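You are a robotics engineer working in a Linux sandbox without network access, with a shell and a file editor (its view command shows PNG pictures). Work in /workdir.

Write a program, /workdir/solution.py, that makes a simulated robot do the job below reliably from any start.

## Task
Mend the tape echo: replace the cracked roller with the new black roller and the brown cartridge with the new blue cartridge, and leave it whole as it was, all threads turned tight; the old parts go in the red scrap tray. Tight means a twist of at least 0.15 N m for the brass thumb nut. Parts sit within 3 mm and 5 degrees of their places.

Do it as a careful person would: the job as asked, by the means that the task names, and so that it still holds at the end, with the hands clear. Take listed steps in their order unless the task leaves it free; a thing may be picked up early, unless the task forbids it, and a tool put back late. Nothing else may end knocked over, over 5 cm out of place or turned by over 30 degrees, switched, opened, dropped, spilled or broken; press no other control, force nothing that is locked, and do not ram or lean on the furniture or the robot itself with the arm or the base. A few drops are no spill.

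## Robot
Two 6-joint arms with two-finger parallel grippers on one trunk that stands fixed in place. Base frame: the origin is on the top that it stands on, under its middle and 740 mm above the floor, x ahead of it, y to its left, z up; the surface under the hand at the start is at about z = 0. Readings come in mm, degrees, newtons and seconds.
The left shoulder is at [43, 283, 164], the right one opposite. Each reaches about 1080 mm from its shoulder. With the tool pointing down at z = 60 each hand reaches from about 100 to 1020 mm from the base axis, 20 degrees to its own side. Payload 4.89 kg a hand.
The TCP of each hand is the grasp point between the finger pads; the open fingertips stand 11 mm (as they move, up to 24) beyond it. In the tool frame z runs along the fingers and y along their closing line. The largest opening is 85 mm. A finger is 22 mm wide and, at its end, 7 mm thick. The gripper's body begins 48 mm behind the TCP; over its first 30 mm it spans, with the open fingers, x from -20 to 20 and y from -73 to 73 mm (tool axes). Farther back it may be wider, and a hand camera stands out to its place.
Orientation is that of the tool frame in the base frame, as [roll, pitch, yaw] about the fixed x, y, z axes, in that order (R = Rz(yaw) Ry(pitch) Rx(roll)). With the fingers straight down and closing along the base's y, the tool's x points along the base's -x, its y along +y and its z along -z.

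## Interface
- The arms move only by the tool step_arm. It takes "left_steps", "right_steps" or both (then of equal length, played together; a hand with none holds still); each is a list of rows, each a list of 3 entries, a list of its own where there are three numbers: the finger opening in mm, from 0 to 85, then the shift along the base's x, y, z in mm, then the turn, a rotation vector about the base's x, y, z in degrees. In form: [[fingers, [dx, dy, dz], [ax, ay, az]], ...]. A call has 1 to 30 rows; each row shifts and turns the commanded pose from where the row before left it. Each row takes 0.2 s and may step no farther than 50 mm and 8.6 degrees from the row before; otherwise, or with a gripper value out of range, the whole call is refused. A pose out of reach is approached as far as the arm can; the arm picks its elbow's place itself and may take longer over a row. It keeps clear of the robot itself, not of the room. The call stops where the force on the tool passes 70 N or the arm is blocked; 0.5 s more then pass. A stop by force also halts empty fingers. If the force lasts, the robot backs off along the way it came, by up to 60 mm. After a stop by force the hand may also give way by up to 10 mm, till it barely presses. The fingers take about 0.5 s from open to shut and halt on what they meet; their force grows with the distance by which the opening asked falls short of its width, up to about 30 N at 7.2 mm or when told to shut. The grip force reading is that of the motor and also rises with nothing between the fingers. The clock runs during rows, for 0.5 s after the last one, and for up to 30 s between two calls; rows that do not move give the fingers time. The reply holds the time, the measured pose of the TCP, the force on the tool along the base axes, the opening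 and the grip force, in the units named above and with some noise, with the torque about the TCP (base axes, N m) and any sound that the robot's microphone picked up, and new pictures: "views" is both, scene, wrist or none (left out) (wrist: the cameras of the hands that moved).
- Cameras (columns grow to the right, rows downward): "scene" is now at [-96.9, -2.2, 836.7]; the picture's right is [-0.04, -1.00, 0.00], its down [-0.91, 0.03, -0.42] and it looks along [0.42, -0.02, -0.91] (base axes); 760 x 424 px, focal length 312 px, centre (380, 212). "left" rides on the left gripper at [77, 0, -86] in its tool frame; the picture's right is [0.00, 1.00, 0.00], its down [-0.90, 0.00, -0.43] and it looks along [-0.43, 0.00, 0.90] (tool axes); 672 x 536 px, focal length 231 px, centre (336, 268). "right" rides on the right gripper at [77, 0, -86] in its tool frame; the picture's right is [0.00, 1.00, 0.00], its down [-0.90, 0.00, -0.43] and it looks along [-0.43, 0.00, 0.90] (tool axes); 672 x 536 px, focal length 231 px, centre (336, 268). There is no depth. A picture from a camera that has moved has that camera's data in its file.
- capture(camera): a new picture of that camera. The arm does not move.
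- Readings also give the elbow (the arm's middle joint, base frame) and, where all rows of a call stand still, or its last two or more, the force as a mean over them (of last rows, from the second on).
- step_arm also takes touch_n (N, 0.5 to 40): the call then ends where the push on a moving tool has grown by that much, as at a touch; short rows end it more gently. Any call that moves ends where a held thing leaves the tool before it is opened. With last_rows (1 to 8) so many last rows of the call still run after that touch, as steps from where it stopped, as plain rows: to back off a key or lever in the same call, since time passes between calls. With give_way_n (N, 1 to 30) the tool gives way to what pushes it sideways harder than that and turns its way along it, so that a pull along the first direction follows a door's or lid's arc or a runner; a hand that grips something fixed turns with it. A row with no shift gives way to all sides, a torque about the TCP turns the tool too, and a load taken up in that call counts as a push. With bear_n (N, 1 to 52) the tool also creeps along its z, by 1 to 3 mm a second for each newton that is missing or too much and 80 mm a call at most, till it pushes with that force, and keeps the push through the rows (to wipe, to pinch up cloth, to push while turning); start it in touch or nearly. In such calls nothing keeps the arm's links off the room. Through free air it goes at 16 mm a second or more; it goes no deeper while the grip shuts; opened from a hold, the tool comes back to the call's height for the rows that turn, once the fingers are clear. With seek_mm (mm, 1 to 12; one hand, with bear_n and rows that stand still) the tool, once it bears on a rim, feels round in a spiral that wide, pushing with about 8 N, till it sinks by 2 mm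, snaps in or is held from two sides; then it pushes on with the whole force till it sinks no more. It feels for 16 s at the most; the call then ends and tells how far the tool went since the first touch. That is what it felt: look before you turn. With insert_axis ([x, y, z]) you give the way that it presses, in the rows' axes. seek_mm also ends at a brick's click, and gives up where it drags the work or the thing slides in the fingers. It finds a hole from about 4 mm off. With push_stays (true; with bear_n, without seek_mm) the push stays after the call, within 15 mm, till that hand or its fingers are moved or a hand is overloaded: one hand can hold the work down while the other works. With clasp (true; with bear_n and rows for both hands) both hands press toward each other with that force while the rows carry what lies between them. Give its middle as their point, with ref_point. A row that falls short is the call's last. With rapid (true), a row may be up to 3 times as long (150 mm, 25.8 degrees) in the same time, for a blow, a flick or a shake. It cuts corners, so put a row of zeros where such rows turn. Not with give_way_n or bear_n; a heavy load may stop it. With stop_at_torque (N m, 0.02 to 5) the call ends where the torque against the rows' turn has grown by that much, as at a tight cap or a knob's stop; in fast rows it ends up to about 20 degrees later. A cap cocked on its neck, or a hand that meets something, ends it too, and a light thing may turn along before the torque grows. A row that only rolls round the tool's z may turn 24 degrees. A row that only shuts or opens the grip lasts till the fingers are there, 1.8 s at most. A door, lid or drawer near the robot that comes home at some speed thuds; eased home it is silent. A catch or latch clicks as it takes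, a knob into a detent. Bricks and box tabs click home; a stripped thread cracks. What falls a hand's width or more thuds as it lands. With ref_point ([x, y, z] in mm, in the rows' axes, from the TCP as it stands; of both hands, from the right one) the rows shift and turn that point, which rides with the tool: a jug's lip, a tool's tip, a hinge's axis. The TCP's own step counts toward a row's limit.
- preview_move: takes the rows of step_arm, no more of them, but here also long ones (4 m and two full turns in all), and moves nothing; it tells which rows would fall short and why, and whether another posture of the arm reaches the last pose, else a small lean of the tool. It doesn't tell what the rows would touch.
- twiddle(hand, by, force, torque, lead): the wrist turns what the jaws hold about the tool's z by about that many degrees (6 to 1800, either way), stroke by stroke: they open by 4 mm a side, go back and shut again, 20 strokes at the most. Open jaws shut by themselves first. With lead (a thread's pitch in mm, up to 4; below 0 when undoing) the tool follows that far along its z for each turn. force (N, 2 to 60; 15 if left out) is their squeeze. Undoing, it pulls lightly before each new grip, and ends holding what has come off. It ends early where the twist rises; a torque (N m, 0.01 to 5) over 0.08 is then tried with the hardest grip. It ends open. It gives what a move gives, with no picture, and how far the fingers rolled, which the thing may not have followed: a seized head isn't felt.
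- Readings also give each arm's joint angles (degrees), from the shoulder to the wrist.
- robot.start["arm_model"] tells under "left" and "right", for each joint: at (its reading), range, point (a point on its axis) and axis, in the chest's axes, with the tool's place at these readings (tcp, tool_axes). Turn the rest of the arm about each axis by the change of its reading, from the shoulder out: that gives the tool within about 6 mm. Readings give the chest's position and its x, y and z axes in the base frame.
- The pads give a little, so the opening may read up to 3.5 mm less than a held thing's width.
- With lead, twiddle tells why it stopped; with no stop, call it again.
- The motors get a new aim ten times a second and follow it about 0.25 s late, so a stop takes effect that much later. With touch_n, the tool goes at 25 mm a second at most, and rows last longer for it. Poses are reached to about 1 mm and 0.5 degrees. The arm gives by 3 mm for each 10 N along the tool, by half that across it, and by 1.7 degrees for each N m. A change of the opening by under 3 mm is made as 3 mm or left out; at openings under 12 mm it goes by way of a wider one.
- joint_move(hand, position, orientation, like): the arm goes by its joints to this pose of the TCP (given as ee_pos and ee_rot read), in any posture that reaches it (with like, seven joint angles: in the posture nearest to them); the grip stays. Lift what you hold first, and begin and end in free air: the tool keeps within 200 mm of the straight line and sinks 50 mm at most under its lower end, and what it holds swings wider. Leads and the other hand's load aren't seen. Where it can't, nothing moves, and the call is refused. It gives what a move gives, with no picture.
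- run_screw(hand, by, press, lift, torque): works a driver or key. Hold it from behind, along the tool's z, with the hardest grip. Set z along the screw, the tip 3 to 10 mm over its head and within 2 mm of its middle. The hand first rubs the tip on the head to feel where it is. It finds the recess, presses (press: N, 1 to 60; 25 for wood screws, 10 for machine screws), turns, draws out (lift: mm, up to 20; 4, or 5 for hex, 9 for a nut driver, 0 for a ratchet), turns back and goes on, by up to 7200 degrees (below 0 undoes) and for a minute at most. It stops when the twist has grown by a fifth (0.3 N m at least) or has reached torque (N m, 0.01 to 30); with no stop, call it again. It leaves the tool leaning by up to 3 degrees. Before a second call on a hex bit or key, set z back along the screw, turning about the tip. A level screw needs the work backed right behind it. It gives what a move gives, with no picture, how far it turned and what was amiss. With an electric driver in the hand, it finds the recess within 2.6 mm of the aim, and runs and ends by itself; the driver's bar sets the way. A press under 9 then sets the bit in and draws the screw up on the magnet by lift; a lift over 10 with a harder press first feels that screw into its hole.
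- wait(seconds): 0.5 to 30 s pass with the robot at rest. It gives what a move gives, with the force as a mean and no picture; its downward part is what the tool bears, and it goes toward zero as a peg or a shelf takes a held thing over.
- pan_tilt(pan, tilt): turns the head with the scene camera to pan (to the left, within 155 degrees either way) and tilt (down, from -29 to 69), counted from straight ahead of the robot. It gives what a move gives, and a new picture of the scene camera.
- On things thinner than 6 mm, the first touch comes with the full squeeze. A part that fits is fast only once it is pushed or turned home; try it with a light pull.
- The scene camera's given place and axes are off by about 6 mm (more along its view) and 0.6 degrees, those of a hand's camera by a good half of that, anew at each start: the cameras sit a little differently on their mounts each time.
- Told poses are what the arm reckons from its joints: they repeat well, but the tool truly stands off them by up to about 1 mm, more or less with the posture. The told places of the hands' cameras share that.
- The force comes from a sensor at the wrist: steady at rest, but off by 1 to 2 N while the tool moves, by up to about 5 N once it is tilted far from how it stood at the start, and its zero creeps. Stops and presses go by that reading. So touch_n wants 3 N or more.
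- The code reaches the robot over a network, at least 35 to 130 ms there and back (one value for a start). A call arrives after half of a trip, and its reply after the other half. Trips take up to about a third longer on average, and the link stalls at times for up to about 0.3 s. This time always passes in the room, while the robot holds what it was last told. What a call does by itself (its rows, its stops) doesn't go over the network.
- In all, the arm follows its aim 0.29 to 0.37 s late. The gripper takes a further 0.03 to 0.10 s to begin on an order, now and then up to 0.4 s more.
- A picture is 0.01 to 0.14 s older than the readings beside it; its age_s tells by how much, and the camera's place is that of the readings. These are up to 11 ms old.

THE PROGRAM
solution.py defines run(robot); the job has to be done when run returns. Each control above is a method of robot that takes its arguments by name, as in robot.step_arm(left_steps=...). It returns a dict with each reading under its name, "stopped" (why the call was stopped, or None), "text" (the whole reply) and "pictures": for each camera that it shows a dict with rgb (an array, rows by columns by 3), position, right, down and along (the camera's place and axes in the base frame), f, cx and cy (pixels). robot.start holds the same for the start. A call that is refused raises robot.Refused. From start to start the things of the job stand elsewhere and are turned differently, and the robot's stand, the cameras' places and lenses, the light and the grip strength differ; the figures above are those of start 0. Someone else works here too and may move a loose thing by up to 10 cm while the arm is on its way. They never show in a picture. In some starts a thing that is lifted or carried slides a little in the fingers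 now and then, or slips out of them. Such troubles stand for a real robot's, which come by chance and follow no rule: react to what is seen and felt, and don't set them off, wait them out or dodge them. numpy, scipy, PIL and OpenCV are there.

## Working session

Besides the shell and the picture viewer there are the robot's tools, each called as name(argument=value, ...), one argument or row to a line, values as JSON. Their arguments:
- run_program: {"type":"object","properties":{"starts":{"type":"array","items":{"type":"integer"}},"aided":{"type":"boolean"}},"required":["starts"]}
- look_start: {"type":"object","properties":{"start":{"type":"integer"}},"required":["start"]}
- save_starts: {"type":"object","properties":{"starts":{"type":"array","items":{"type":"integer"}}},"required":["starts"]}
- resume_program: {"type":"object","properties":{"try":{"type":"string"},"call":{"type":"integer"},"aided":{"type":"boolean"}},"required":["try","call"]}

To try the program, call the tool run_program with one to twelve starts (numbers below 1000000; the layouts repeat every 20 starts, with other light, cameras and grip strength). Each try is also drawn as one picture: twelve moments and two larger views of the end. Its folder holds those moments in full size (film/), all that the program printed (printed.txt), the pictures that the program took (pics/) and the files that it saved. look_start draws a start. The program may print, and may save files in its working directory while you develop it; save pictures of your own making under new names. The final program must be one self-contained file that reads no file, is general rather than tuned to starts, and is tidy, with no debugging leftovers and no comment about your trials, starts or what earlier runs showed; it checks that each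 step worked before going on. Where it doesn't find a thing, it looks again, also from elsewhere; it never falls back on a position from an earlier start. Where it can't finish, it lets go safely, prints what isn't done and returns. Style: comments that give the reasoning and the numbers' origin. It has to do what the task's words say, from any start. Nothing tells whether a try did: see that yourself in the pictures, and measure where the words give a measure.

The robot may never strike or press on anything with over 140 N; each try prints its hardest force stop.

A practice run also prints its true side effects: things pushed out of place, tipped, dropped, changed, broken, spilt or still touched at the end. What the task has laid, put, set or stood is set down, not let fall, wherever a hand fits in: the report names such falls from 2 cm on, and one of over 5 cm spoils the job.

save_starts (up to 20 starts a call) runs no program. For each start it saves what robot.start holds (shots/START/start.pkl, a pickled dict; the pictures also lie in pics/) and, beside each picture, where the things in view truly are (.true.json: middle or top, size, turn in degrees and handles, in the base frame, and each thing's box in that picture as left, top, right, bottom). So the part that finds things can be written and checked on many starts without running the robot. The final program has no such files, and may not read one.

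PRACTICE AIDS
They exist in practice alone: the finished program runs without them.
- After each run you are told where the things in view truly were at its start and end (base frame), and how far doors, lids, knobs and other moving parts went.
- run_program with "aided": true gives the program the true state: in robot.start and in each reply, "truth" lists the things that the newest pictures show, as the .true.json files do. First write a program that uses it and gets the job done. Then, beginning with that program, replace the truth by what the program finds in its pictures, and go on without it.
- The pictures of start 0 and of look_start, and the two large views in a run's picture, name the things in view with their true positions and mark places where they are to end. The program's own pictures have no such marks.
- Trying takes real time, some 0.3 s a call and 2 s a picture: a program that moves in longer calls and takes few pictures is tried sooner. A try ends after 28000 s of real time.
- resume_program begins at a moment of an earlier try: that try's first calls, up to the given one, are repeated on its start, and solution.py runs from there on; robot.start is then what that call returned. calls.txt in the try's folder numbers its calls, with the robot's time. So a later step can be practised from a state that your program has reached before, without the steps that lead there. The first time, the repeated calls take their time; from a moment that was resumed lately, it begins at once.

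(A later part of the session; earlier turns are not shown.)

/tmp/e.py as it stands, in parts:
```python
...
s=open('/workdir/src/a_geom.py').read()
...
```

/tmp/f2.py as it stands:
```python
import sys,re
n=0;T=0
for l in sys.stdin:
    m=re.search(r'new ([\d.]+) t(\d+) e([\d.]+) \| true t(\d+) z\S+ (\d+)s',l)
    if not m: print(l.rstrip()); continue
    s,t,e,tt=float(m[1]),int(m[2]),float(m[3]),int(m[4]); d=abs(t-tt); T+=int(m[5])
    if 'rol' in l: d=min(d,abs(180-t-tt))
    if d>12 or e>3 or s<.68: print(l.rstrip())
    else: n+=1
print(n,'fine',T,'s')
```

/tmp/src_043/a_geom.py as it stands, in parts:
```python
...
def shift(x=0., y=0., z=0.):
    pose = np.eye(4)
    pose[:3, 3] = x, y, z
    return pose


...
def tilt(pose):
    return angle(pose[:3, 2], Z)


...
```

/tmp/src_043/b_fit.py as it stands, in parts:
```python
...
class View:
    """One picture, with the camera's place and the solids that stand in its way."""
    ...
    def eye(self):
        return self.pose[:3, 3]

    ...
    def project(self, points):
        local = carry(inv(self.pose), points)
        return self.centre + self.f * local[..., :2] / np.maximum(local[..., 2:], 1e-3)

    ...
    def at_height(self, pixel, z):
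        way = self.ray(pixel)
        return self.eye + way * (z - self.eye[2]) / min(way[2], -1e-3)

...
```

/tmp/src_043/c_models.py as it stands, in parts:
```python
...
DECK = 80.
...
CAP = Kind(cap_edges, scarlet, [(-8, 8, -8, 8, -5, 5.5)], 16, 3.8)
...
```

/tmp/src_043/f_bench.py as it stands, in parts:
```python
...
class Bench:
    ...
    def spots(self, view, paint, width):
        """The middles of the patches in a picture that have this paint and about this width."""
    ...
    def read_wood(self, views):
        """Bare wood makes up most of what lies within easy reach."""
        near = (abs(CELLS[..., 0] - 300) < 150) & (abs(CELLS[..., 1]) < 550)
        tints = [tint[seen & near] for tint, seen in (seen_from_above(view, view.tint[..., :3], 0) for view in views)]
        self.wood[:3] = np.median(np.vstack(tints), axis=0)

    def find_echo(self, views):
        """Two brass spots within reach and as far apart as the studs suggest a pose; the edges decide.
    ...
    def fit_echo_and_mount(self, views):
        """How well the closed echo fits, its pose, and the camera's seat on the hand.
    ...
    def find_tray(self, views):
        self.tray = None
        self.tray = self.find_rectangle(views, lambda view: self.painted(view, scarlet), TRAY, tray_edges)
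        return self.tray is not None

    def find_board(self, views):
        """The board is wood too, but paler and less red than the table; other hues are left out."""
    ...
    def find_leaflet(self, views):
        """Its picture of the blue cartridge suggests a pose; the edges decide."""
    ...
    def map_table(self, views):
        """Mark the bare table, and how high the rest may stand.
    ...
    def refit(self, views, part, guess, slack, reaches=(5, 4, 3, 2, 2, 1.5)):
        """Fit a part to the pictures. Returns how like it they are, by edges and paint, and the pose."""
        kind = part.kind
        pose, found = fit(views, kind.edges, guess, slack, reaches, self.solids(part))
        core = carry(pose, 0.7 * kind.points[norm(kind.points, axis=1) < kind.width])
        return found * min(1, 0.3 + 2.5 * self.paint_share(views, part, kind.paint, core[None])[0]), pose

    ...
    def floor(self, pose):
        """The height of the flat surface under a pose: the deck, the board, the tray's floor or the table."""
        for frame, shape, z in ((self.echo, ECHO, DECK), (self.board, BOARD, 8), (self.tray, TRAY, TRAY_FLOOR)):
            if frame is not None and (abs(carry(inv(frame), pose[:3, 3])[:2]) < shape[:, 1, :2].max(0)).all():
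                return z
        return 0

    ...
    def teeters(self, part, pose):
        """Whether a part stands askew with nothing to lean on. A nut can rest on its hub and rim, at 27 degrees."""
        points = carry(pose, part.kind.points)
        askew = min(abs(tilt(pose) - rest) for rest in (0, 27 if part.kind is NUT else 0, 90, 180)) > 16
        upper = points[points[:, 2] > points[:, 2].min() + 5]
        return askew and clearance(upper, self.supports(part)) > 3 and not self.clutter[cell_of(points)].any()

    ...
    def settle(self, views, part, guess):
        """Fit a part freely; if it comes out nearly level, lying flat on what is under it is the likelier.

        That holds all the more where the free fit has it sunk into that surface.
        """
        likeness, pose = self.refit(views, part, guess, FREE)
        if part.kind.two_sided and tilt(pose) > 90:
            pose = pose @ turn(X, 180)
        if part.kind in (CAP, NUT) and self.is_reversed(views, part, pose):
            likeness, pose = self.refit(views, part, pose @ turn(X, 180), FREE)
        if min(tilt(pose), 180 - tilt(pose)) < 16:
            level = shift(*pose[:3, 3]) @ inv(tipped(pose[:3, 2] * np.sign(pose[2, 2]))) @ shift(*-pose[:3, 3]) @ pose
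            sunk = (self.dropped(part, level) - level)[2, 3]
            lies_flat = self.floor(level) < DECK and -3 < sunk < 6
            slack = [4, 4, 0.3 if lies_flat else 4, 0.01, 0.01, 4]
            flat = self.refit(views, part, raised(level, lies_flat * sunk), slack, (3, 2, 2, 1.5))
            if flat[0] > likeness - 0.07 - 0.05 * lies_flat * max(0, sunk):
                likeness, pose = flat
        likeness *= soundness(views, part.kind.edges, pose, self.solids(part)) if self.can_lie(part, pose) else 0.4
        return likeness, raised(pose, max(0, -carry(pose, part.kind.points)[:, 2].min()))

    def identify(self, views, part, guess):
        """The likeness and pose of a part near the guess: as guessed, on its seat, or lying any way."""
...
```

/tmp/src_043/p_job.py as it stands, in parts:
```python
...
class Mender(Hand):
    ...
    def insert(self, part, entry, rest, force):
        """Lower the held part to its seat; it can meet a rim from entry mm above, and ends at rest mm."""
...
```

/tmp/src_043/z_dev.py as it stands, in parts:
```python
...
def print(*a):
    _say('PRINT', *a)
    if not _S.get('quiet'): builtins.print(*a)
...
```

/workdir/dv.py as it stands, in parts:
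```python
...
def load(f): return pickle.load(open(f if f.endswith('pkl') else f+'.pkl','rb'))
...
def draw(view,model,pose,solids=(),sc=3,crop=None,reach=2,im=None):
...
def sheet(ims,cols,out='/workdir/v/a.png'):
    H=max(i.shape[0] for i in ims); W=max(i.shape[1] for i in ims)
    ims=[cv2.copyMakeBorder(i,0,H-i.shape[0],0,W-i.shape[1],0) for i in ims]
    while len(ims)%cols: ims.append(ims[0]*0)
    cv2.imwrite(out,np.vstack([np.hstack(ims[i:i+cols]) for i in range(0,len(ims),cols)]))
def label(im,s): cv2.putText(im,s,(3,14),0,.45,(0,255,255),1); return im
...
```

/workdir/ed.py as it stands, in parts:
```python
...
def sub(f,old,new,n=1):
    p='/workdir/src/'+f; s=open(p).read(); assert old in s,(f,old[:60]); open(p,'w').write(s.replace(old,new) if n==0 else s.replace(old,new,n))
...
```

run_program(
  starts=[4101,5222,6305,7446,8509,9612,10733,11854,12976,13017,14138,15260],
)

```text
start 4101: the program ran to its end; ended at 995 s after 626 calls; force stops 0; side effects: none; picture: runs/046_start4101/film.png
truly, at the start (base frame, mm): green tape echo middle [268.0, -62.0, 65.0], turned -102.0 degrees; new black roller middle [335.0, 162.0, 15.0], turned 32.0 degrees; blue cartridge middle [316.0, 256.0, 18.0], turned -9.0 degrees; cream head cover middle [295.0, -68.0, 107.0], turned -102.0 degrees; brass thumb nut middle [313.0, 15.0, 122.0], turned -102.0 degrees; brass thumb nut middle [277.0, -151.0, 122.0], turned -102.0 degrees; scrap tray top [255.0, -328.0, 4.0], turned -89.0 degrees; tape echo leaflet middle [530.0, -70.0, 133.0], turned -90.0 degrees; napkin middle [532.0, 312.0, 18.0], its own corners [[556.0, 421.0, 1.0], [512.0, 339.0, 2.0], [496.0, 180.0, 1.0], [584.0, 289.0, 1.0]], 26% lying open; green t-shirt middle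 [516.0, -447.0, 34.0], its own corners (two of the hem, then the upper outer ends) [[447.0, -447.0, 2.0], [504.0, -447.0, 1.0], [545.0, -541.0, 1.0], [457.0, -365.0, 5.0]], the middle of its top edge [607.0, -452.0, 2.0], 21% lying open; spares board middle [297.0, 189.0, 4.0], turned -94.0 degrees
truly, at the end (base frame, mm): green tape echo middle [268.0, -62.0, 65.0], turned -102.0 degrees; cream head cover middle [295.0, -67.0, 107.0], turned -102.0 degrees; brass thumb nut middle [313.0, 15.0, 122.0], turned -35.0 degrees; brass thumb nut middle [277.0, -151.0, 122.0], turned -49.0 degrees; cracked roller middle [264.0, -292.0, 11.0], turned -90.0 degrees; brown cartridge middle [240.0, -348.0, 14.0], turned -90.0 degrees; scrap tray top [255.0, -328.0, 4.0], turned -89.0 degrees
The tape echo is mended, and the old parts are in the tray.

start 5222: the program ran to its end; ended at 1051 s after 680 calls; force stops 0; side effects: none; picture: runs/046_start5222/film.png
truly, at the start (base frame, mm): green tape echo middle [253.0, 31.0, 65.0], turned -100.0 degrees; new black roller middle [367.0, 203.0, 13.0], turned 81.0 degrees; blue cartridge middle [453.0, 232.0, 18.0], turned -48.0 degrees; cream head cover middle [281.0, 27.0, 107.0], turned -100.0 degrees; brass thumb nut middle [295.0, 111.0, 122.0], turned -100.0 degrees; brass thumb nut middle [266.0, -57.0, 122.0], turned -100.0 degrees; scrap tray top [435.0, -223.0, 4.0], turned -95.0 degrees; tape echo leaflet middle [631.0, 32.0, 133.0], turned -90.0 degrees; green t-shirt middle [616.0, -347.0, 34.0], its own corners (two of the hem, then the upper outer ends) [[547.0, -347.0, 2.0], [604.0, -347.0, 1.0], [644.0, -441.0, 1.0], [557.0, -265.0, 5.0]], the middle of its top edge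 [707.0, -353.0, 2.0], 21% lying open; napkin middle [632.0, 412.0, 18.0], its own corners [[656.0, 521.0, 1.0], [612.0, 439.0, 2.0], [596.0, 280.0, 1.0], [684.0, 389.0, 1.0]], 26% lying open; red scrap tray middle [435.0, -223.0, 13.0], turned -95.0 degrees; spares board middle [403.0, 280.0, 4.0], turned -93.0 degrees
truly, at the end (base frame, mm): green tape echo middle [253.0, 32.0, 65.0], turned -100.0 degrees; cream head cover middle [281.0, 28.0, 107.0], turned -100.0 degrees; brass thumb nut middle [295.0, 111.0, 122.0], turned -32.0 degrees; brass thumb nut middle [266.0, -57.0, 122.0], turned -57.0 degrees; cracked roller middle [416.0, -179.0, 11.0], turned -133.0 degrees; brown cartridge middle [432.0, -244.0, 14.0], turned -90.0 degrees; scrap tray top [435.0, -223.0, 4.0], turned -95.0 degrees
Trying again: stopped in row 4 (left hand): the held thing left the tool; the commanded pose is now the measured one.
The tape echo is mended, and the old parts are in the tray.

start 6305: the program ran to its end; ended at 1064 s after 757 calls; force stops 0; side effects: none; picture: runs/046_start6305/film.png
truly, at the start (base frame, mm): green tape echo middle [235.0, -68.0, 65.0], turned -98.0 degrees; new black roller middle [444.0, 103.0, 12.0], turned 172.0 degrees; blue cartridge middle [252.0, 256.0, 10.0], turned -20.0 degrees; cream head cover middle [263.0, -71.0, 107.0], turned -98.0 degrees; brass thumb nut middle [275.0, 13.0, 122.0], turned -98.0 degrees; brass thumb nut middle [252.0, -156.0, 122.0], turned -98.0 degrees; scrap tray top [362.0, -306.0, 4.0], turned -92.0 degrees; tape echo leaflet middle [633.0, -68.0, 133.0], turned -91.0 degrees; red scrap tray middle [362.0, -306.0, 13.0], turned -92.0 degrees; green t-shirt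 middle [616.0, -447.0, 34.0], its own corners (two of the hem, then the upper outer ends) [[547.0, -447.0, 2.0], [604.0, -447.0, 1.0], [645.0, -541.0, 1.0], [557.0, -365.0, 5.0]], the middle of its top edge [707.0, -452.0, 2.0], 21% lying open; spares board middle [432.0, 185.0, 4.0], turned -96.0 degrees
truly, at the end (base frame, mm): green tape echo middle [235.0, -68.0, 65.0], turned -98.0 degrees; cream head cover middle [263.0, -71.0, 107.0], turned -98.0 degrees; brass thumb nut middle [274.0, 13.0, 122.0], turned -36.0 degrees; brass thumb nut middle [251.0, -156.0, 122.0], turned -36.0 degrees; cracked roller middle [342.0, -267.0, 11.0], turned -74.0 degrees; brown cartridge middle [366.0, -323.0, 14.0], turned -105.0 degrees; scrap tray top [362.0, -306.0, 4.0], turned -92.0 degrees
Trying again: the red cap does not stay upright.
The tape echo is mended, and the old parts are in the tray.

start 7446: the program ran to its end; ended at 963 s after 629 calls; force stops 0; side effects: none; picture: runs/046_start7446/film.png
truly, at the start (base frame, mm): green tape echo middle [184.0, -76.0, 65.0], turned -97.0 degrees; new black roller middle [276.0, 169.0, 13.0], turned 20.0 degrees; blue cartridge middle [350.0, 256.0, 18.0], turned 15.0 degrees; cream head cover middle [212.0, -79.0, 107.0], turned -97.0 degrees; brass thumb nut middle [222.0, 5.0, 122.0], turned -97.0 degrees; brass thumb nut middle [202.0, -163.0, 122.0], turned -97.0 degrees; scrap tray top [307.0, -326.0, 4.0], turned -78.0 degrees; tape echo leaflet middle [533.0, -65.0, 133.0], turned -90.0 degrees; green t-shirt middle [516.0, -447.0, 34.0], its own corners (two of the hem, then the upper outer ends) [[447.0, -447.0, 2.0], [504.0, -447.0, 1.0], [544.0, -541.0, 1.0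], [457.0, -365.0, 5.0]], the middle of its top edge [607.0, -453.0, 2.0], 21% lying open
truly, at the end (base frame, mm): green tape echo middle [184.0, -76.0, 65.0], turned -97.0 degrees; cream head cover middle [212.0, -80.0, 107.0], turned -97.0 degrees; brass thumb nut middle [222.0, 6.0, 122.0], turned -58.0 degrees; brass thumb nut middle [202.0, -163.0, 122.0], turned -37.0 degrees; cracked roller middle [288.0, -291.0, 11.0], turned -74.0 degrees; brown cartridge middle [320.0, -347.0, 14.0], turned -90.0 degrees; scrap tray top [307.0, -326.0, 4.0], turned -78.0 degrees
The tape echo is mended, and the old parts are in the tray.

start 8509: the program ran to its end; ended at 1032 s after 636 calls; force stops 0; side effects: none; picture: runs/046_start8509/film.png
truly, at the start (base frame, mm): green tape echo middle [242.0, -60.0, 65.0], turned -88.0 degrees; new black roller middle [408.0, 124.0, 15.0], turned -78.0 degrees; blue cartridge middle [393.0, 232.0, 18.0], turned 169.0 degrees; cream head cover middle [270.0, -59.0, 107.0], turned -88.0 degrees; brass thumb nut middle [267.0, 26.0, 122.0], turned -88.0 degrees; brass thumb nut middle [273.0, -144.0, 122.0], turned -88.0 degrees; scrap tray top [380.0, -319.0, 4.0], turned -105.0 degrees; tape echo leaflet middle [633.0, -78.0, 133.0], turned -91.0 degrees; green t-shirt middle [616.0, -447.0, 34.0], its own corners (two of the hem, then the upper outer ends) [[547.0, -447.0, 2.0], [604.0, -447.0, 1.0], [645.0, -541.0, 1.0], [557.0, -365.0, 5.0]], the middle of its top edge [707.0, -452.0, 2.0], 21% lying open; spares board middle [370.0, 178.0, 4.0], turned -96.0 degrees; napkin middle [632.0, 312.0, 18.0], its own corners [[656.0, 421.0, 1.0], [612.0, 339.0, 2.0], [596.0, 180.0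, 1.0], [684.0, 289.0, 1.0]], 26% lying open
truly, at the end (base frame, mm): green tape echo middle [242.0, -60.0, 65.0], turned -88.0 degrees; cream head cover middle [270.0, -60.0, 107.0], turned -88.0 degrees; brass thumb nut middle [267.0, 26.0, 122.0], turned 24.0 degrees; brass thumb nut middle [273.0, -144.0, 122.0], turned 27.0 degrees; cracked roller middle [367.0, -276.0, 11.0], turned -74.0 degrees; brown cartridge middle [385.0, -333.0, 14.0], turned -105.0 degrees; scrap tray top [380.0, -319.0, 4.0], turned -105.0 degrees
The tape echo is mended, and the old parts are in the tray.

start 9612: the program ran to its end; ended at 1122 s after 684 calls; force stops 0; side effects: none; picture: runs/046_start9612/film.png
truly, at the start (base frame, mm): green tape echo middle [189.0, 35.0, 65.0], turned -77.0 degrees; new black roller middle [216.0, 283.0, 15.0], turned 73.0 degrees; blue cartridge middle [243.0, 352.0, 16.0], turned 75.0 degrees; cream head cover middle [216.0, 42.0, 107.0], turned -77.0 degrees; brass thumb nut middle [197.0, 125.0, 122.0], turned -77.0 degrees; brass thumb nut middle [235.0, -41.0, 122.0], turned -77.0 degrees; scrap tray top [226.0, -229.0, 4.0], turned -108.0 degrees; tape echo leaflet middle [430.0, 30.0, 133.0], turned -90.0 degrees; napkin middle [432.0, 412.0, 18.0], its own corners [[456.0, 521.0, 1.0], [412.0, 439.0, 2.0], [396.0, 280.0, 1.0], [484.0, 389.0, 1.0]], 26% lying open
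truly, at the end (base frame, mm): green tape echo middle [189.0, 36.0, 65.0], turned -77.0 degrees; cream head cover middle [216.0, 42.0, 107.0], turned -77.0 degrees; brass thumb nut middle [197.0, 125.0, 122.0], turned -43.0 degrees; brass thumb nut middle [235.0, -41.0, 122.0], turned 4.0 degrees; cracked roller middle [223.0, -188.0, 11.0], turned -73.0 degrees; brown cartridge middle [216.0, -244.0, 14.0], turned -105.0 degrees; scrap tray top [226.0, -229.0, 4.0], turned -108.0 degrees; tape echo leaflet middle [430.0, 30.0, 133.0], turned -90.0 degrees
The tape echo is mended, and the old parts are in the tray.

start 10733: the program ran to its end; ended at 1092 s after 686 calls; force stops 0; side effects: none; picture: runs/046_start10733/film.png
truly, at the start (base frame, mm): green tape echo middle [199.0, -2.0, 65.0], turned -87.0 degrees; new black roller middle [254.0, 168.0, 15.0], turned -36.0 degrees; blue cartridge middle [356.0, 171.0, 17.0], turned 103.0 degrees; cream head cover middle [227.0, -1.0, 107.0], turned -87.0 degrees; brass thumb nut middle [223.0, 84.0, 122.0], turned -87.0 degrees; brass thumb nut middle [231.0, -86.0, 122.0], turned -87.0 degrees; scrap tray top [343.0, -252.0, 4.0], turned -87.0 degrees; tape echo leaflet middle [536.0, -46.0, 133.0], turned -91.0 degrees; green t-shirt middle [516.0, -397.0, 34.0], its own corners (two of the hem, then the upper outer ends) [[447.0, -397.0, 2.0], [504.0, -397.0, 1.0], [545.0, -491.0, 1.0], [457.0, -315.0, 5.0]], the middle of its top edge [607.0, -402.0, 2.0], 21% lying open; napkin middle [532.0, 362.0, 18.0], its own corners [[556.0, 471.0, 1.0], [512.0, 389.0, 2.0], [496.0, 230.0, 1.0], [584.0, 339.0, 1.0]], 26% lying open; red scrap tray middle [343.0, -252.0, 13.0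], turned -87.0 degrees; spares board middle [300.0, 230.0, 4.0], turned -90.0 degrees
truly, at the end (base frame, mm): green tape echo middle [199.0, -2.0, 65.0], turned -87.0 degrees; cream head cover middle [227.0, 0.0, 107.0], turned -87.0 degrees; brass thumb nut middle [223.0, 84.0, 122.0], turned -62.0 degrees; brass thumb nut middle [231.0, -86.0, 122.0], turned -78.0 degrees; cracked roller middle [336.0, -212.0, 11.0], turned -74.0 degrees; brown cartridge middle [336.0, -268.0, 14.0], turned -90.0 degrees; scrap tray top [343.0, -252.0, 4.0], turned -87.0 degrees
Trying again: stopped in row 17 (left hand): the held thing left the tool; the commanded pose is now the measured one.
The tape echo is mended, and the old parts are in the tray.

start 11854: the program ran to its end; ended at 1025 s after 637 calls; force stops 0; side effects: none; picture: runs/046_start11854/film.png
truly, at the start (base frame, mm): green tape echo middle [249.0, -13.0, 65.0], turned -95.0 degrees; new black roller middle [250.0, 185.0, 15.0], turned -90.0 degrees; blue cartridge middle [202.0, 284.0, 18.0], turned 34.0 degrees; cream head cover middle [277.0, -15.0, 107.0], turned -95.0 degrees; brass thumb nut middle [285.0, 70.0, 122.0], turned -95.0 degrees; brass thumb nut middle [269.0, -100.0, 122.0], turned -95.0 degrees; scrap tray top [254.0, -271.0, 4.0], turned -92.0 degrees; tape echo leaflet middle [480.0, -20.0, 133.0], turned -90.0 degrees; napkin middle [482.0, 362.0, 18.0], its own corners [[506.0, 471.0, 1.0], [462.0, 389.0, 2.0], [446.0, 230.0, 1.0], [534.0, 339.0, 1.0]], 26% lying open; green t-shirt middle [466.0, -397.0, 34.0], its own corners (two of the hem, then the upper outer ends) [[397.0, -397.0, 2.0], [454.0, -397.0, 1.0], [495.0, -491.0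, 1.0], [407.0, -315.0, 5.0]], the middle of its top edge [557.0, -402.0, 2.0], 21% lying open; red scrap tray middle [254.0, -271.0, 13.0], turned -92.0 degrees
truly, at the end (base frame, mm): green tape echo middle [249.0, -13.0, 65.0], turned -95.0 degrees; cream head cover middle [278.0, -16.0, 107.0], turned -95.0 degrees; brass thumb nut middle [285.0, 69.0, 122.0], turned -36.0 degrees; brass thumb nut middle [269.0, -100.0, 122.0], turned -53.0 degrees; cracked roller middle [256.0, -236.0, 11.0], turned -74.0 degrees; brown cartridge middle [256.0, -293.0, 14.0], turned 180.0 degrees; scrap tray top [254.0, -271.0, 4.0], turned -92.0 degrees; tape echo leaflet middle [480.0, -20.0, 133.0], turned -90.0 degrees
The tape echo is mended, and the old parts are in the tray.

start 12976: the program ran to its end; ended at 1084 s after 678 calls; force stops 0; side effects: none; picture: runs/046_start12976/film.png
truly, at the start (base frame, mm): green tape echo middle [183.0, 46.0, 65.0], turned -87.0 degrees; new black roller middle [194.0, 260.0, 15.0], turned -3.0 degrees; blue cartridge middle [214.0, 355.0, 18.0], turned -16.0 degrees; cream head cover middle [211.0, 47.0, 107.0], turned -87.0 degrees; brass thumb nut middle [207.0, 132.0, 122.0], turned -87.0 degrees; brass thumb nut middle [215.0, -38.0, 122.0], turned -87.0 degrees; scrap tray top [222.0, -210.0, 4.0], turned -101.0 degrees; tape echo leaflet middle [435.0, 0.0, 133.0], turned -89.0 degrees; napkin middle [432.0, 412.0, 18.0], its own corners [[456.0, 521.0, 1.0], [412.0, 439.0, 2.0], [396.0, 280.0, 1.0], [484.0, 389.0, 1.0]], 26% lying open; green t-shirt middle [416.0, -347.0, 34.0], its own corners (two of the hem, then the upper outer ends) [[347.0, -347.0, 2.0], [404.0, -347.0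, 1.0], [445.0, -441.0, 1.0], [357.0, -265.0, 5.0]], the middle of its top edge [507.0, -352.0, 2.0], 21% lying open
truly, at the end (base frame, mm): green tape echo middle [183.0, 46.0, 65.0], turned -87.0 degrees; cream head cover middle [211.0, 47.0, 107.0], turned -87.0 degrees; brass thumb nut middle [207.0, 132.0, 122.0], turned -12.0 degrees; brass thumb nut middle [215.0, -38.0, 122.0], turned -22.0 degrees; cracked roller middle [241.0, -172.0, 11.0], turned -89.0 degrees; brown cartridge middle [216.0, -228.0, 14.0], turned -90.0 degrees; scrap tray top [222.0, -210.0, 4.0], turned -101.0 degrees; tape echo leaflet middle [435.0, 0.0, 133.0], turned -89.0 degrees
The tape echo is mended, and the old parts are in the tray.

start 13017: the program ran to its end; ended at 1082 s after 661 calls; force stops 0; side effects: none; picture: runs/046_start13017/film.png
truly, at the start (base frame, mm): green tape echo middle [233.0, 85.0, 65.0], turned -84.0 degrees; new black roller middle [301.0, 282.0, 13.0], turned -121.0 degrees; blue cartridge middle [262.0, 357.0, 18.0], turned -102.0 degrees; cream head cover middle [261.0, 88.0, 107.0], turned -84.0 degrees; brass thumb nut middle [252.0, 173.0, 122.0], turned -84.0 degrees; brass thumb nut middle [269.0, 4.0, 122.0], turned -84.0 degrees; scrap tray top [264.0, -176.0, 4.0], turned -118.0 degrees; tape echo leaflet middle [482.0, 68.0, 133.0], turned -90.0 degrees; napkin middle [482.0, 462.0, 18.0], its own corners [[506.0, 571.0, 1.0], [462.0, 489.0, 2.0], [446.0, 330.0, 1.0], [534.0, 439.0, 1.0]], 26% lying open; spares board middle [244.0, 328.0, 4.0], turned -87.0 degrees; green t-shirt middle [466.0, -297.0, 34.0], its own corners (two of the hem, then the upper outer ends) [[397.0, -297.0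, 2.0], [454.0, -297.0, 1.0], [494.0, -391.0, 1.0], [407.0, -215.0, 5.0]], the middle of its top edge [557.0, -303.0, 2.0], 21% lying open
truly, at the end (base frame, mm): green tape echo middle [233.0, 86.0, 65.0], turned -84.0 degrees; cream head cover middle [260.0, 89.0, 107.0], turned -84.0 degrees; brass thumb nut middle [252.0, 173.0, 122.0], turned -92.0 degrees; brass thumb nut middle [269.0, 4.0, 122.0], turned -14.0 degrees; cracked roller middle [264.0, -133.0, 11.0], turned -75.0 degrees; brown cartridge middle [256.0, -196.0, 14.0], turned -90.0 degrees; scrap tray top [264.0, -176.0, 4.0], turned -118.0 degrees; tape echo leaflet middle [482.0, 68.0, 133.0], turned -90.0 degrees
The tape echo is mended, and the old parts are in the tray.

start 14138: the program ran to its end; ended at 945 s after 598 calls; force stops 0; side effects: none; picture: runs/046_start14138/film.png
truly, at the start (base frame, mm): green tape echo middle [195.0, -53.0, 65.0], turned -91.0 degrees; new black roller middle [300.0, 125.0, 15.0], turned 27.0 degrees; blue cartridge middle [312.0, 230.0, 18.0], turned -74.0 degrees; cream head cover middle [223.0, -53.0, 107.0], turned -91.0 degrees; brass thumb nut middle [224.0, 32.0, 122.0], turned -91.0 degrees; brass thumb nut middle [221.0, -138.0, 122.0], turned -91.0 degrees; scrap tray top [324.0, -300.0, 4.0], turned -101.0 degrees; green t-shirt middle [516.0, -447.0, 34.0], its own corners (two of the hem, then the upper outer ends) [[447.0, -447.0, 2.0], [504.0, -447.0, 1.0], [545.0, -541.0, 1.0], [457.0, -365.0, 5.0]], the middle of its top edge [607.0, -452.0, 2.0], 21% lying open; tape echo leaflet middle [532.0, -110.0, 133.0], turned -91.0 degrees; red scrap tray middle [324.0, -300.0, 13.0], turned -101.0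 degrees; spares board middle [318.0, 179.0, 4.0], turned -94.0 degrees
truly, at the end (base frame, mm): green tape echo middle [194.0, -52.0, 65.0], turned -91.0 degrees; cream head cover middle [222.0, -53.0, 107.0], turned -91.0 degrees; brass thumb nut middle [224.0, 32.0, 122.0], turned -49.0 degrees; brass thumb nut middle [221.0, -138.0, 122.0], turned -8.0 degrees; cracked roller middle [319.0, -259.0, 11.0], turned -72.0 degrees; brown cartridge middle [312.0, -317.0, 14.0], turned -90.0 degrees; scrap tray top [324.0, -300.0, 4.0], turned -101.0 degrees
The tape echo is mended, and the old parts are in the tray.

start 15260: the program ran to its end; ended at 1002 s after 654 calls; force stops 0; side effects: none; picture: runs/046_start15260/film.png
truly, at the start (base frame, mm): green tape echo middle [259.0, 18.0, 65.0], turned -96.0 degrees; new black roller middle [379.0, 260.0, 15.0], turned -101.0 degrees; blue cartridge middle [300.0, 354.0, 17.0], turned -74.0 degrees; cream head cover middle [287.0, 15.0, 107.0], turned -96.0 degrees; brass thumb nut middle [296.0, 99.0, 122.0], turned -96.0 degrees; brass thumb nut middle [277.0, -70.0, 122.0], turned -96.0 degrees; scrap tray top [314.0, -225.0, 4.0], turned -99.0 degrees; tape echo leaflet middle [580.0, 30.0, 133.0], turned -90.0 degrees; napkin middle [582.0, 412.0, 18.0], its own corners [[606.0, 521.0, 1.0], [562.0, 439.0, 2.0], [546.0, 280.0, 1.0], [634.0, 389.0, 1.0]], 26% lying open; green t-shirt middle [566.0, -347.0, 34.0], its own corners (two of the hem, then the upper outer ends) [[497.0, -347.0, 2.0], [554.0, -347.0, 1.0], [594.0, -441.0, 1.0], [507.0, -265.0, 5.0]], the middle of its top edge [657.0, -353.0, 2.0], 21% lying open; spares board middle [347.0, 288.0, 4.0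], turned -97.0 degrees; red scrap tray middle [314.0, -225.0, 13.0], turned -99.0 degrees
truly, at the end (base frame, mm): green tape echo middle [259.0, 18.0, 65.0], turned -96.0 degrees; cream head cover middle [287.0, 16.0, 107.0], turned -96.0 degrees; brass thumb nut middle [296.0, 99.0, 122.0], turned -54.0 degrees; brass thumb nut middle [277.0, -70.0, 122.0], turned -34.0 degrees; cracked roller middle [304.0, -180.0, 11.0], turned -149.0 degrees; brown cartridge middle [320.0, -236.0, 14.0], turned -90.0 degrees; scrap tray top [314.0, -225.0, 4.0], turned -99.0 degrees
The tape echo is mended, and the old parts are in the tray.
```

```bash
cd /workdir; cat > seq2.py <<'E'
"""seq2.py run:from:to : zoom on the reddest blob near the middle of each picture"""
import sys,glob,os,cv2,numpy as np
from dv import sheet,label
ims=[]
run,lo,hi=sys.argv[1].split(':')
for f in sorted(glob.glob('/workdir/runs/%s/pics/*_left.png'%run),key=lambda f:int(os.path.basename(f).split('_')[0])):
    n=int(os.path.basename(f).split('_')[0])
    if not int(lo)<=n<=int(hi): continue
    im=cv2.imread(f)[::-1,::-1].copy(); l=np.log(im.astype('f')+6); d=l[...,2]-l[...,1]; m=(d>np.median(d)+.4)&(l[...,1]-l[...,0]<.6)
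    _,_,st,c=cv2.connectedComponentsWithStats(m.astype('u1')); k=[(np.hypot(*(p-(336,280))),i) for i,p in enumerate(c) if i and 100<st[i,4]<2500]
    p=c[min(k)[1]] if k else (336,268)
    ims.append(label(cv2.resize(cv2.getRectSubPix(im,(80,80),(float(p[0]),float(p[1]))),(160,160),interpolation=cv2.INTER_CUBIC),str(n)))
sheet(ims,11)
E
python3 seq2.py 046_start6305:240:560
```

```text
(no output)
```

View /workdir/v/a.png

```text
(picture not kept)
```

```bash
cd /workdir; cat > raw.py <<'E'
"""views from an unaided try's pictures"""
from dv import *
import json
class Raw:
    def __init__(s,run):
        s.f={int(os.path.basename(f).split('_')[0]):f for f in glob.glob('/workdir/runs/%s/pics/*_left.png'%run)}; s.ns=sorted(s.f)[1:]; s.mount=np.eye(4)
        b=s.b=Bench(); V=[s.view(n) for n in s.ns[:3]]; b.read_wood(V); b.find_leaflet(V); b.find_echo(V)
        s.found,b.echo,s.mount=b.fit_echo_and_mount([s.view(n) for n in s.ns[3:9]])
        V=[s.view(n) for n in s.ns[:3]]; b.find_tray(V); b.find_board(V); b.map_table(V); b.clutter[:]=0
    def view(s,n):
        f=s.f[n]; return View(dict(json.load(open(f[:-3]+'json')),rgb=cv2.imread(f)[...,::-1]),s.mount)
E
cat > /tmp/t.py <<'E'
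import sys; sys.path.insert(0,'/workdir')
from raw import *
R=Raw('046_start6305'); b=R.b; p=b.cap; print(R.found); ims=[]
for pair in ((262,265),(365,368),(391,394),(417,420),(443,446),(469,472),(495,499),(504,507)):
    V=[R.view(n) for n in pair]
    sp=[V[0].at_height(s,5) for s in b.spots(V[0],scarlet,16)]; g=min(sp,key=lambda q:norm(V[0].project(q)-(336,268)))
    l,P=b.identify(V,p,shift(*g)); fl,F=b.refit(V,p,shift(*P[:2,3],5),[4,4,.3,.01,.01,4],(3,2,2,1.5))
    print(pair,'%.2f'%l,P[:3,3].round(1),'tilt %.0f'%tilt(P),'| flat %.2f'%fl,F[:3,3].round(1),'teeters',b.teeters(p,P))
    ims+=[label(draw(v,CAP.edges,Q,(),7,230),str(pair)) for Q in (P,F) for v in V]
sheet(ims,8)
E
python3 /tmp/t.py
```

```text
0.9493539880873136
(262, 265) 0.80 [215.  171.5   7.9] tilt 5 | flat 0.62 [216.1 171.4   5.2] teeters False
(365, 368) 0.79 [215.3 171.5   6.6] tilt 12 | flat 0.68 [216.  171.5   5.2] teeters False
(391, 394) 0.85 [217.8 172.8   5.1] tilt 0 | flat 0.85 [217.8 172.8   5. ] teeters False
(417, 420) 0.94 [217.5 171.9   5.8] tilt 6 | flat 0.83 [217.6 171.9   4.9] teeters False
(443, 446) 0.87 [217.3 171.8   5. ] tilt 0 | flat 0.87 [217.3 171.8   5. ] teeters False
(469, 472) 0.91 [218.2 171.6   5.8] tilt 6 | flat 0.82 [218.3 171.6   5. ] teeters False
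(495, 499) 0.94 [217.7 171.9   5.7] tilt 6 | flat 0.86 [217.9 172.    5. ] teeters False
(504, 507) 0.83 [217.9 171.9   5. ] tilt 0 | flat 0.84 [217.9 171.9   5. ] teeters False
```

View /workdir/v/a.png

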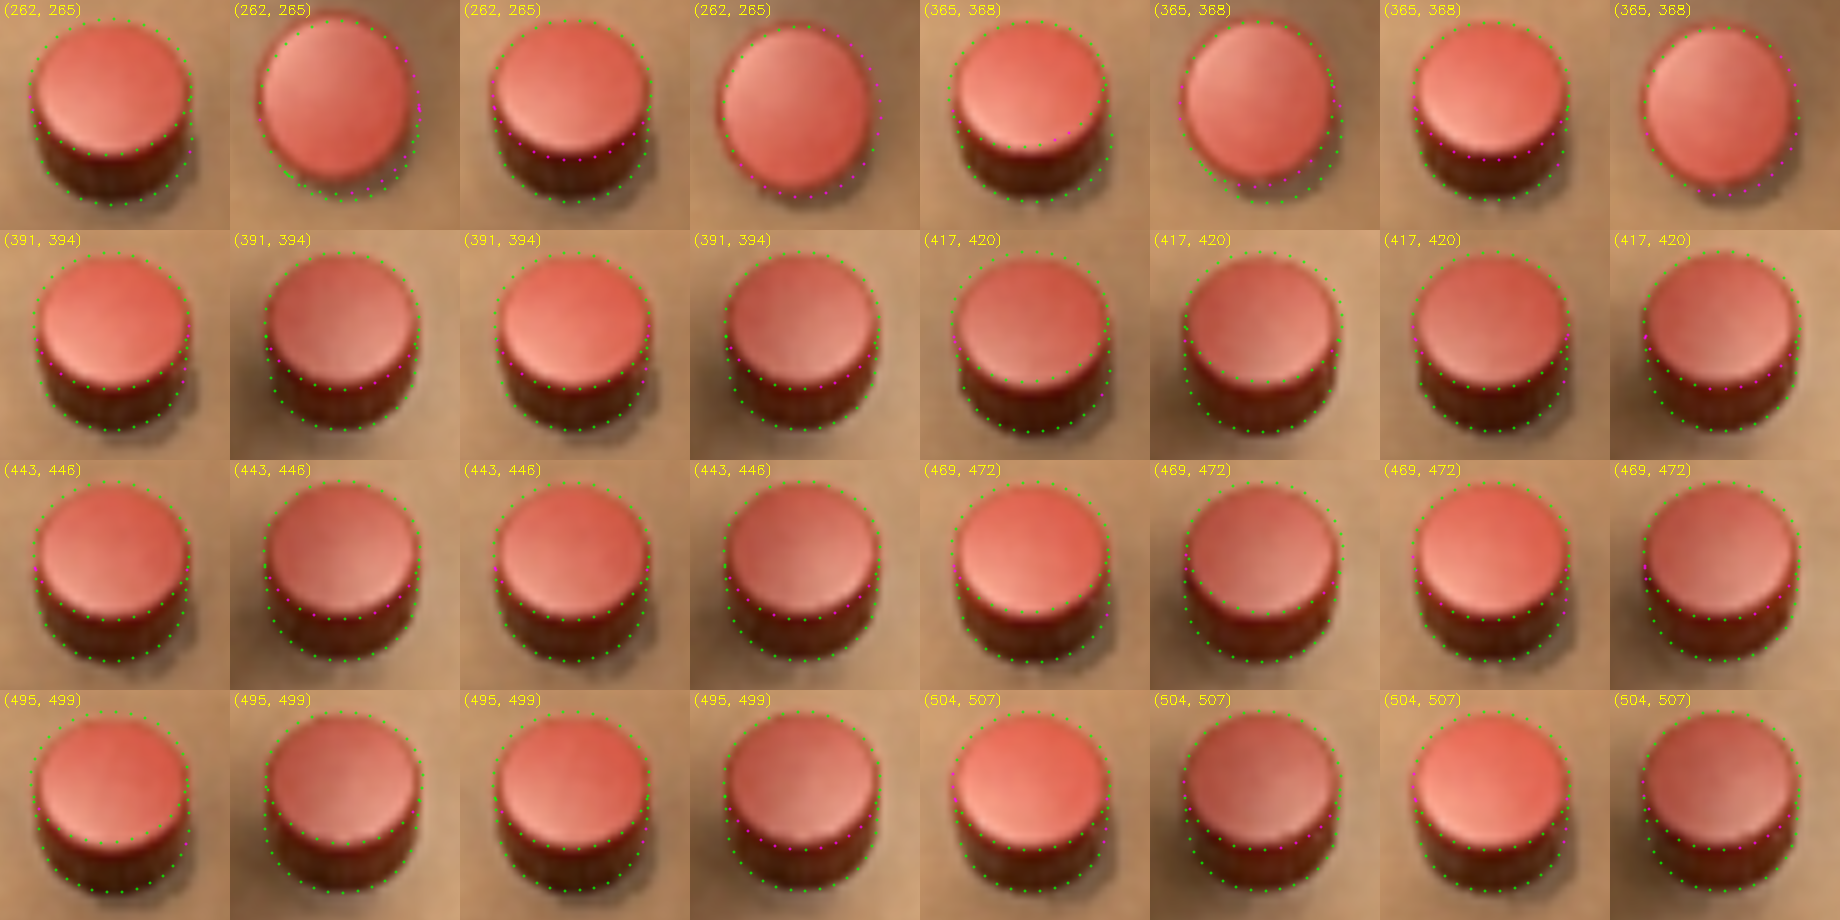

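```bash
cd /workdir; cat > /tmp/e.py <<'E'
import sys; sys.path.insert(0,'/workdir')
from ed import *
sub('f_bench.py','''        That holds all the more where the free fit has it sunk into that surface.
''','''        That holds all the more where the free fit has it sunk into that surface, and for the small round
        parts: the board's 8 mm edge would tip them by 18 degrees or more, while glare can feign a slight lean.
''')
sub('f_bench.py',"if flat[0] > likeness - 0.07 - 0.05 * lies_flat * max(0, sunk):","if flat[0] > likeness - 0.07 - lies_flat * (0.05 * max(0, sunk) + 0.15 * part.kind.is_round):")
sub('f_bench.py',"lies_flat = self.floor(level) < DECK and -3 < sunk < 6","lies_flat = self.floor(level) < DECK and -3.5 < sunk < 6")
E
python3 /tmp/e.py; python3 /tmp/t.py
(python3 id2.py nut,cap,roller $(ls runs | grep -E '^0(39|41)_') > /tmp/id2a.txt &  python3 id2.py nut,cap,roller $(ls runs | grep -E '^0(38|40|42)_') > /tmp/id2b.txt; wait); cat /tmp/id2a.txt /tmp/id2b.txt | python3 /tmp/f2.py | grep -v "new 0\.[0-3]"; echo; cat /tmp/id2a.txt /tmp/id2b.txt | grep -E "true t([4-9]|[12][0-9]|1[5-7][0-9]) "
```

```text
0.9493539880873136
(262, 265) 0.72 [216.9 171.4   5. ] tilt 0 | flat 0.73 [216.8 171.4   4.9] teeters False
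(365, 368) 0.71 [216.9 171.5   5. ] tilt 0 | flat 0.72 [216.7 171.4   4.8] teeters False
(391, 394) 0.85 [217.8 172.8   5.1] tilt 0 | flat 0.85 [217.8 172.8   5. ] teeters False
(417, 420) 0.83 [217.6 171.9   5. ] tilt 0 | flat 0.83 [217.6 172.    4.9] teeters False
(443, 446) 0.87 [217.3 171.8   5. ] tilt 0 | flat 0.87 [217.3 171.8   5. ] teeters False
(469, 472) 0.82 [218.3 171.6   5. ] tilt 0 | flat 0.83 [218.3 171.7   5. ] teeters False
(495, 499) 0.86 [217.9 172.    5. ] tilt 0 | flat 0.86 [217.9 172.    5. ] teeters False
(504, 507) 0.83 [217.9 171.9   5. ] tilt 0 | flat 0.84 [217.9 171.9   5. ] teeters False
38 153 237 cracked roll old 0.78 t0 e3 | new 0.79 t0 e3.1 | true t0 z90.0 12s
101 fine 476 s

39 165 341 cracked roll old 0.92 t8 e1 | new 0.72 t8 e1.0 | true t8 z86.0 15s
41 162 340 new roller old 0.97 t19 e1 | new 0.97 t19 e1.3 | true t23 z11.0 1s
42 172 418 red cap old 0.86 t180 e2 | new 0.86 t180 e2.0 | true t179 z7.0 0s
```

```bash
cd /workdir; cat > /tmp/e.py <<'E'
import sys; sys.path.insert(0,'/workdir')
from ed import *
sub('f_bench.py',"                likeness, pose = flat\n","                likeness, pose = max(flat[0], likeness - 0.07), flat[1]\n")
E
python3 /tmp/e.py; python3 /tmp/t.py; ./build.sh final; python3 /tmp/lint.py; awk 'length>120' solution.py | wc -l; diff /tmp/final_043.py solution.py; rm -rf /tmp/src_047; cp -r src /tmp/src_047; cp solution.py /tmp/final_047.py; md5sum solution.py
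```

```text
0.9493539880873136
(262, 265) 0.72 [216.9 171.4   5. ] tilt 0 | flat 0.73 [216.8 171.4   4.9] teeters False
(365, 368) 0.74 [216.  171.5   5.2] tilt 0 | flat 0.68 [216.2 171.6   5.1] teeters False
(391, 394) 0.85 [217.8 172.8   5.1] tilt 0 | flat 0.85 [217.8 172.8   5. ] teeters False
(417, 420) 0.87 [217.6 171.9   5. ] tilt 0 | flat 0.83 [217.6 172.    4.9] teeters False
(443, 446) 0.87 [217.3 171.8   5. ] tilt 0 | flat 0.87 [217.3 171.8   5. ] teeters False
(469, 472) 0.84 [218.3 171.6   5. ] tilt 0 | flat 0.83 [218.3 171.7   5. ] teeters False
(495, 499) 0.87 [217.9 172.    5. ] tilt 0 | flat 0.86 [217.9 172.    5. ] teeters False
(504, 507) 0.83 [217.9 171.9   5. ] tilt 0 | flat 0.84 [217.9 171.9   5. ] teeters False
2009 solution.py
unused arg board_edges eye
unused arg leaflet_edges eye
0
919c919,920
<         That holds all the more where the free fit has it sunk into that surface.
---
>         That holds all the more where the free fit has it sunk into that surface, and for the small round
>         parts: the board's 8 mm edge would tip them by 18 degrees or more, while glare can feign a slight lean.
929c930
<             lies_flat = self.floor(level) < DECK and -3 < sunk < 6
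---
>             lies_flat = self.floor(level) < DECK and -3.5 < sunk < 6
932,933c933,934
<             if flat[0] > likeness - 0.07 - 0.05 * lies_flat * max(0, sunk):
<                 likeness, pose = flat
---
>             if flat[0] > likeness - 0.07 - lies_flat * (0.05 * max(0, sunk) + 0.15 * part.kind.is_round):
>                 likeness, pose = max(flat[0], likeness - 0.07), flat[1]
137334869e52bfd2455dcffa82f18b13  solution.py
```

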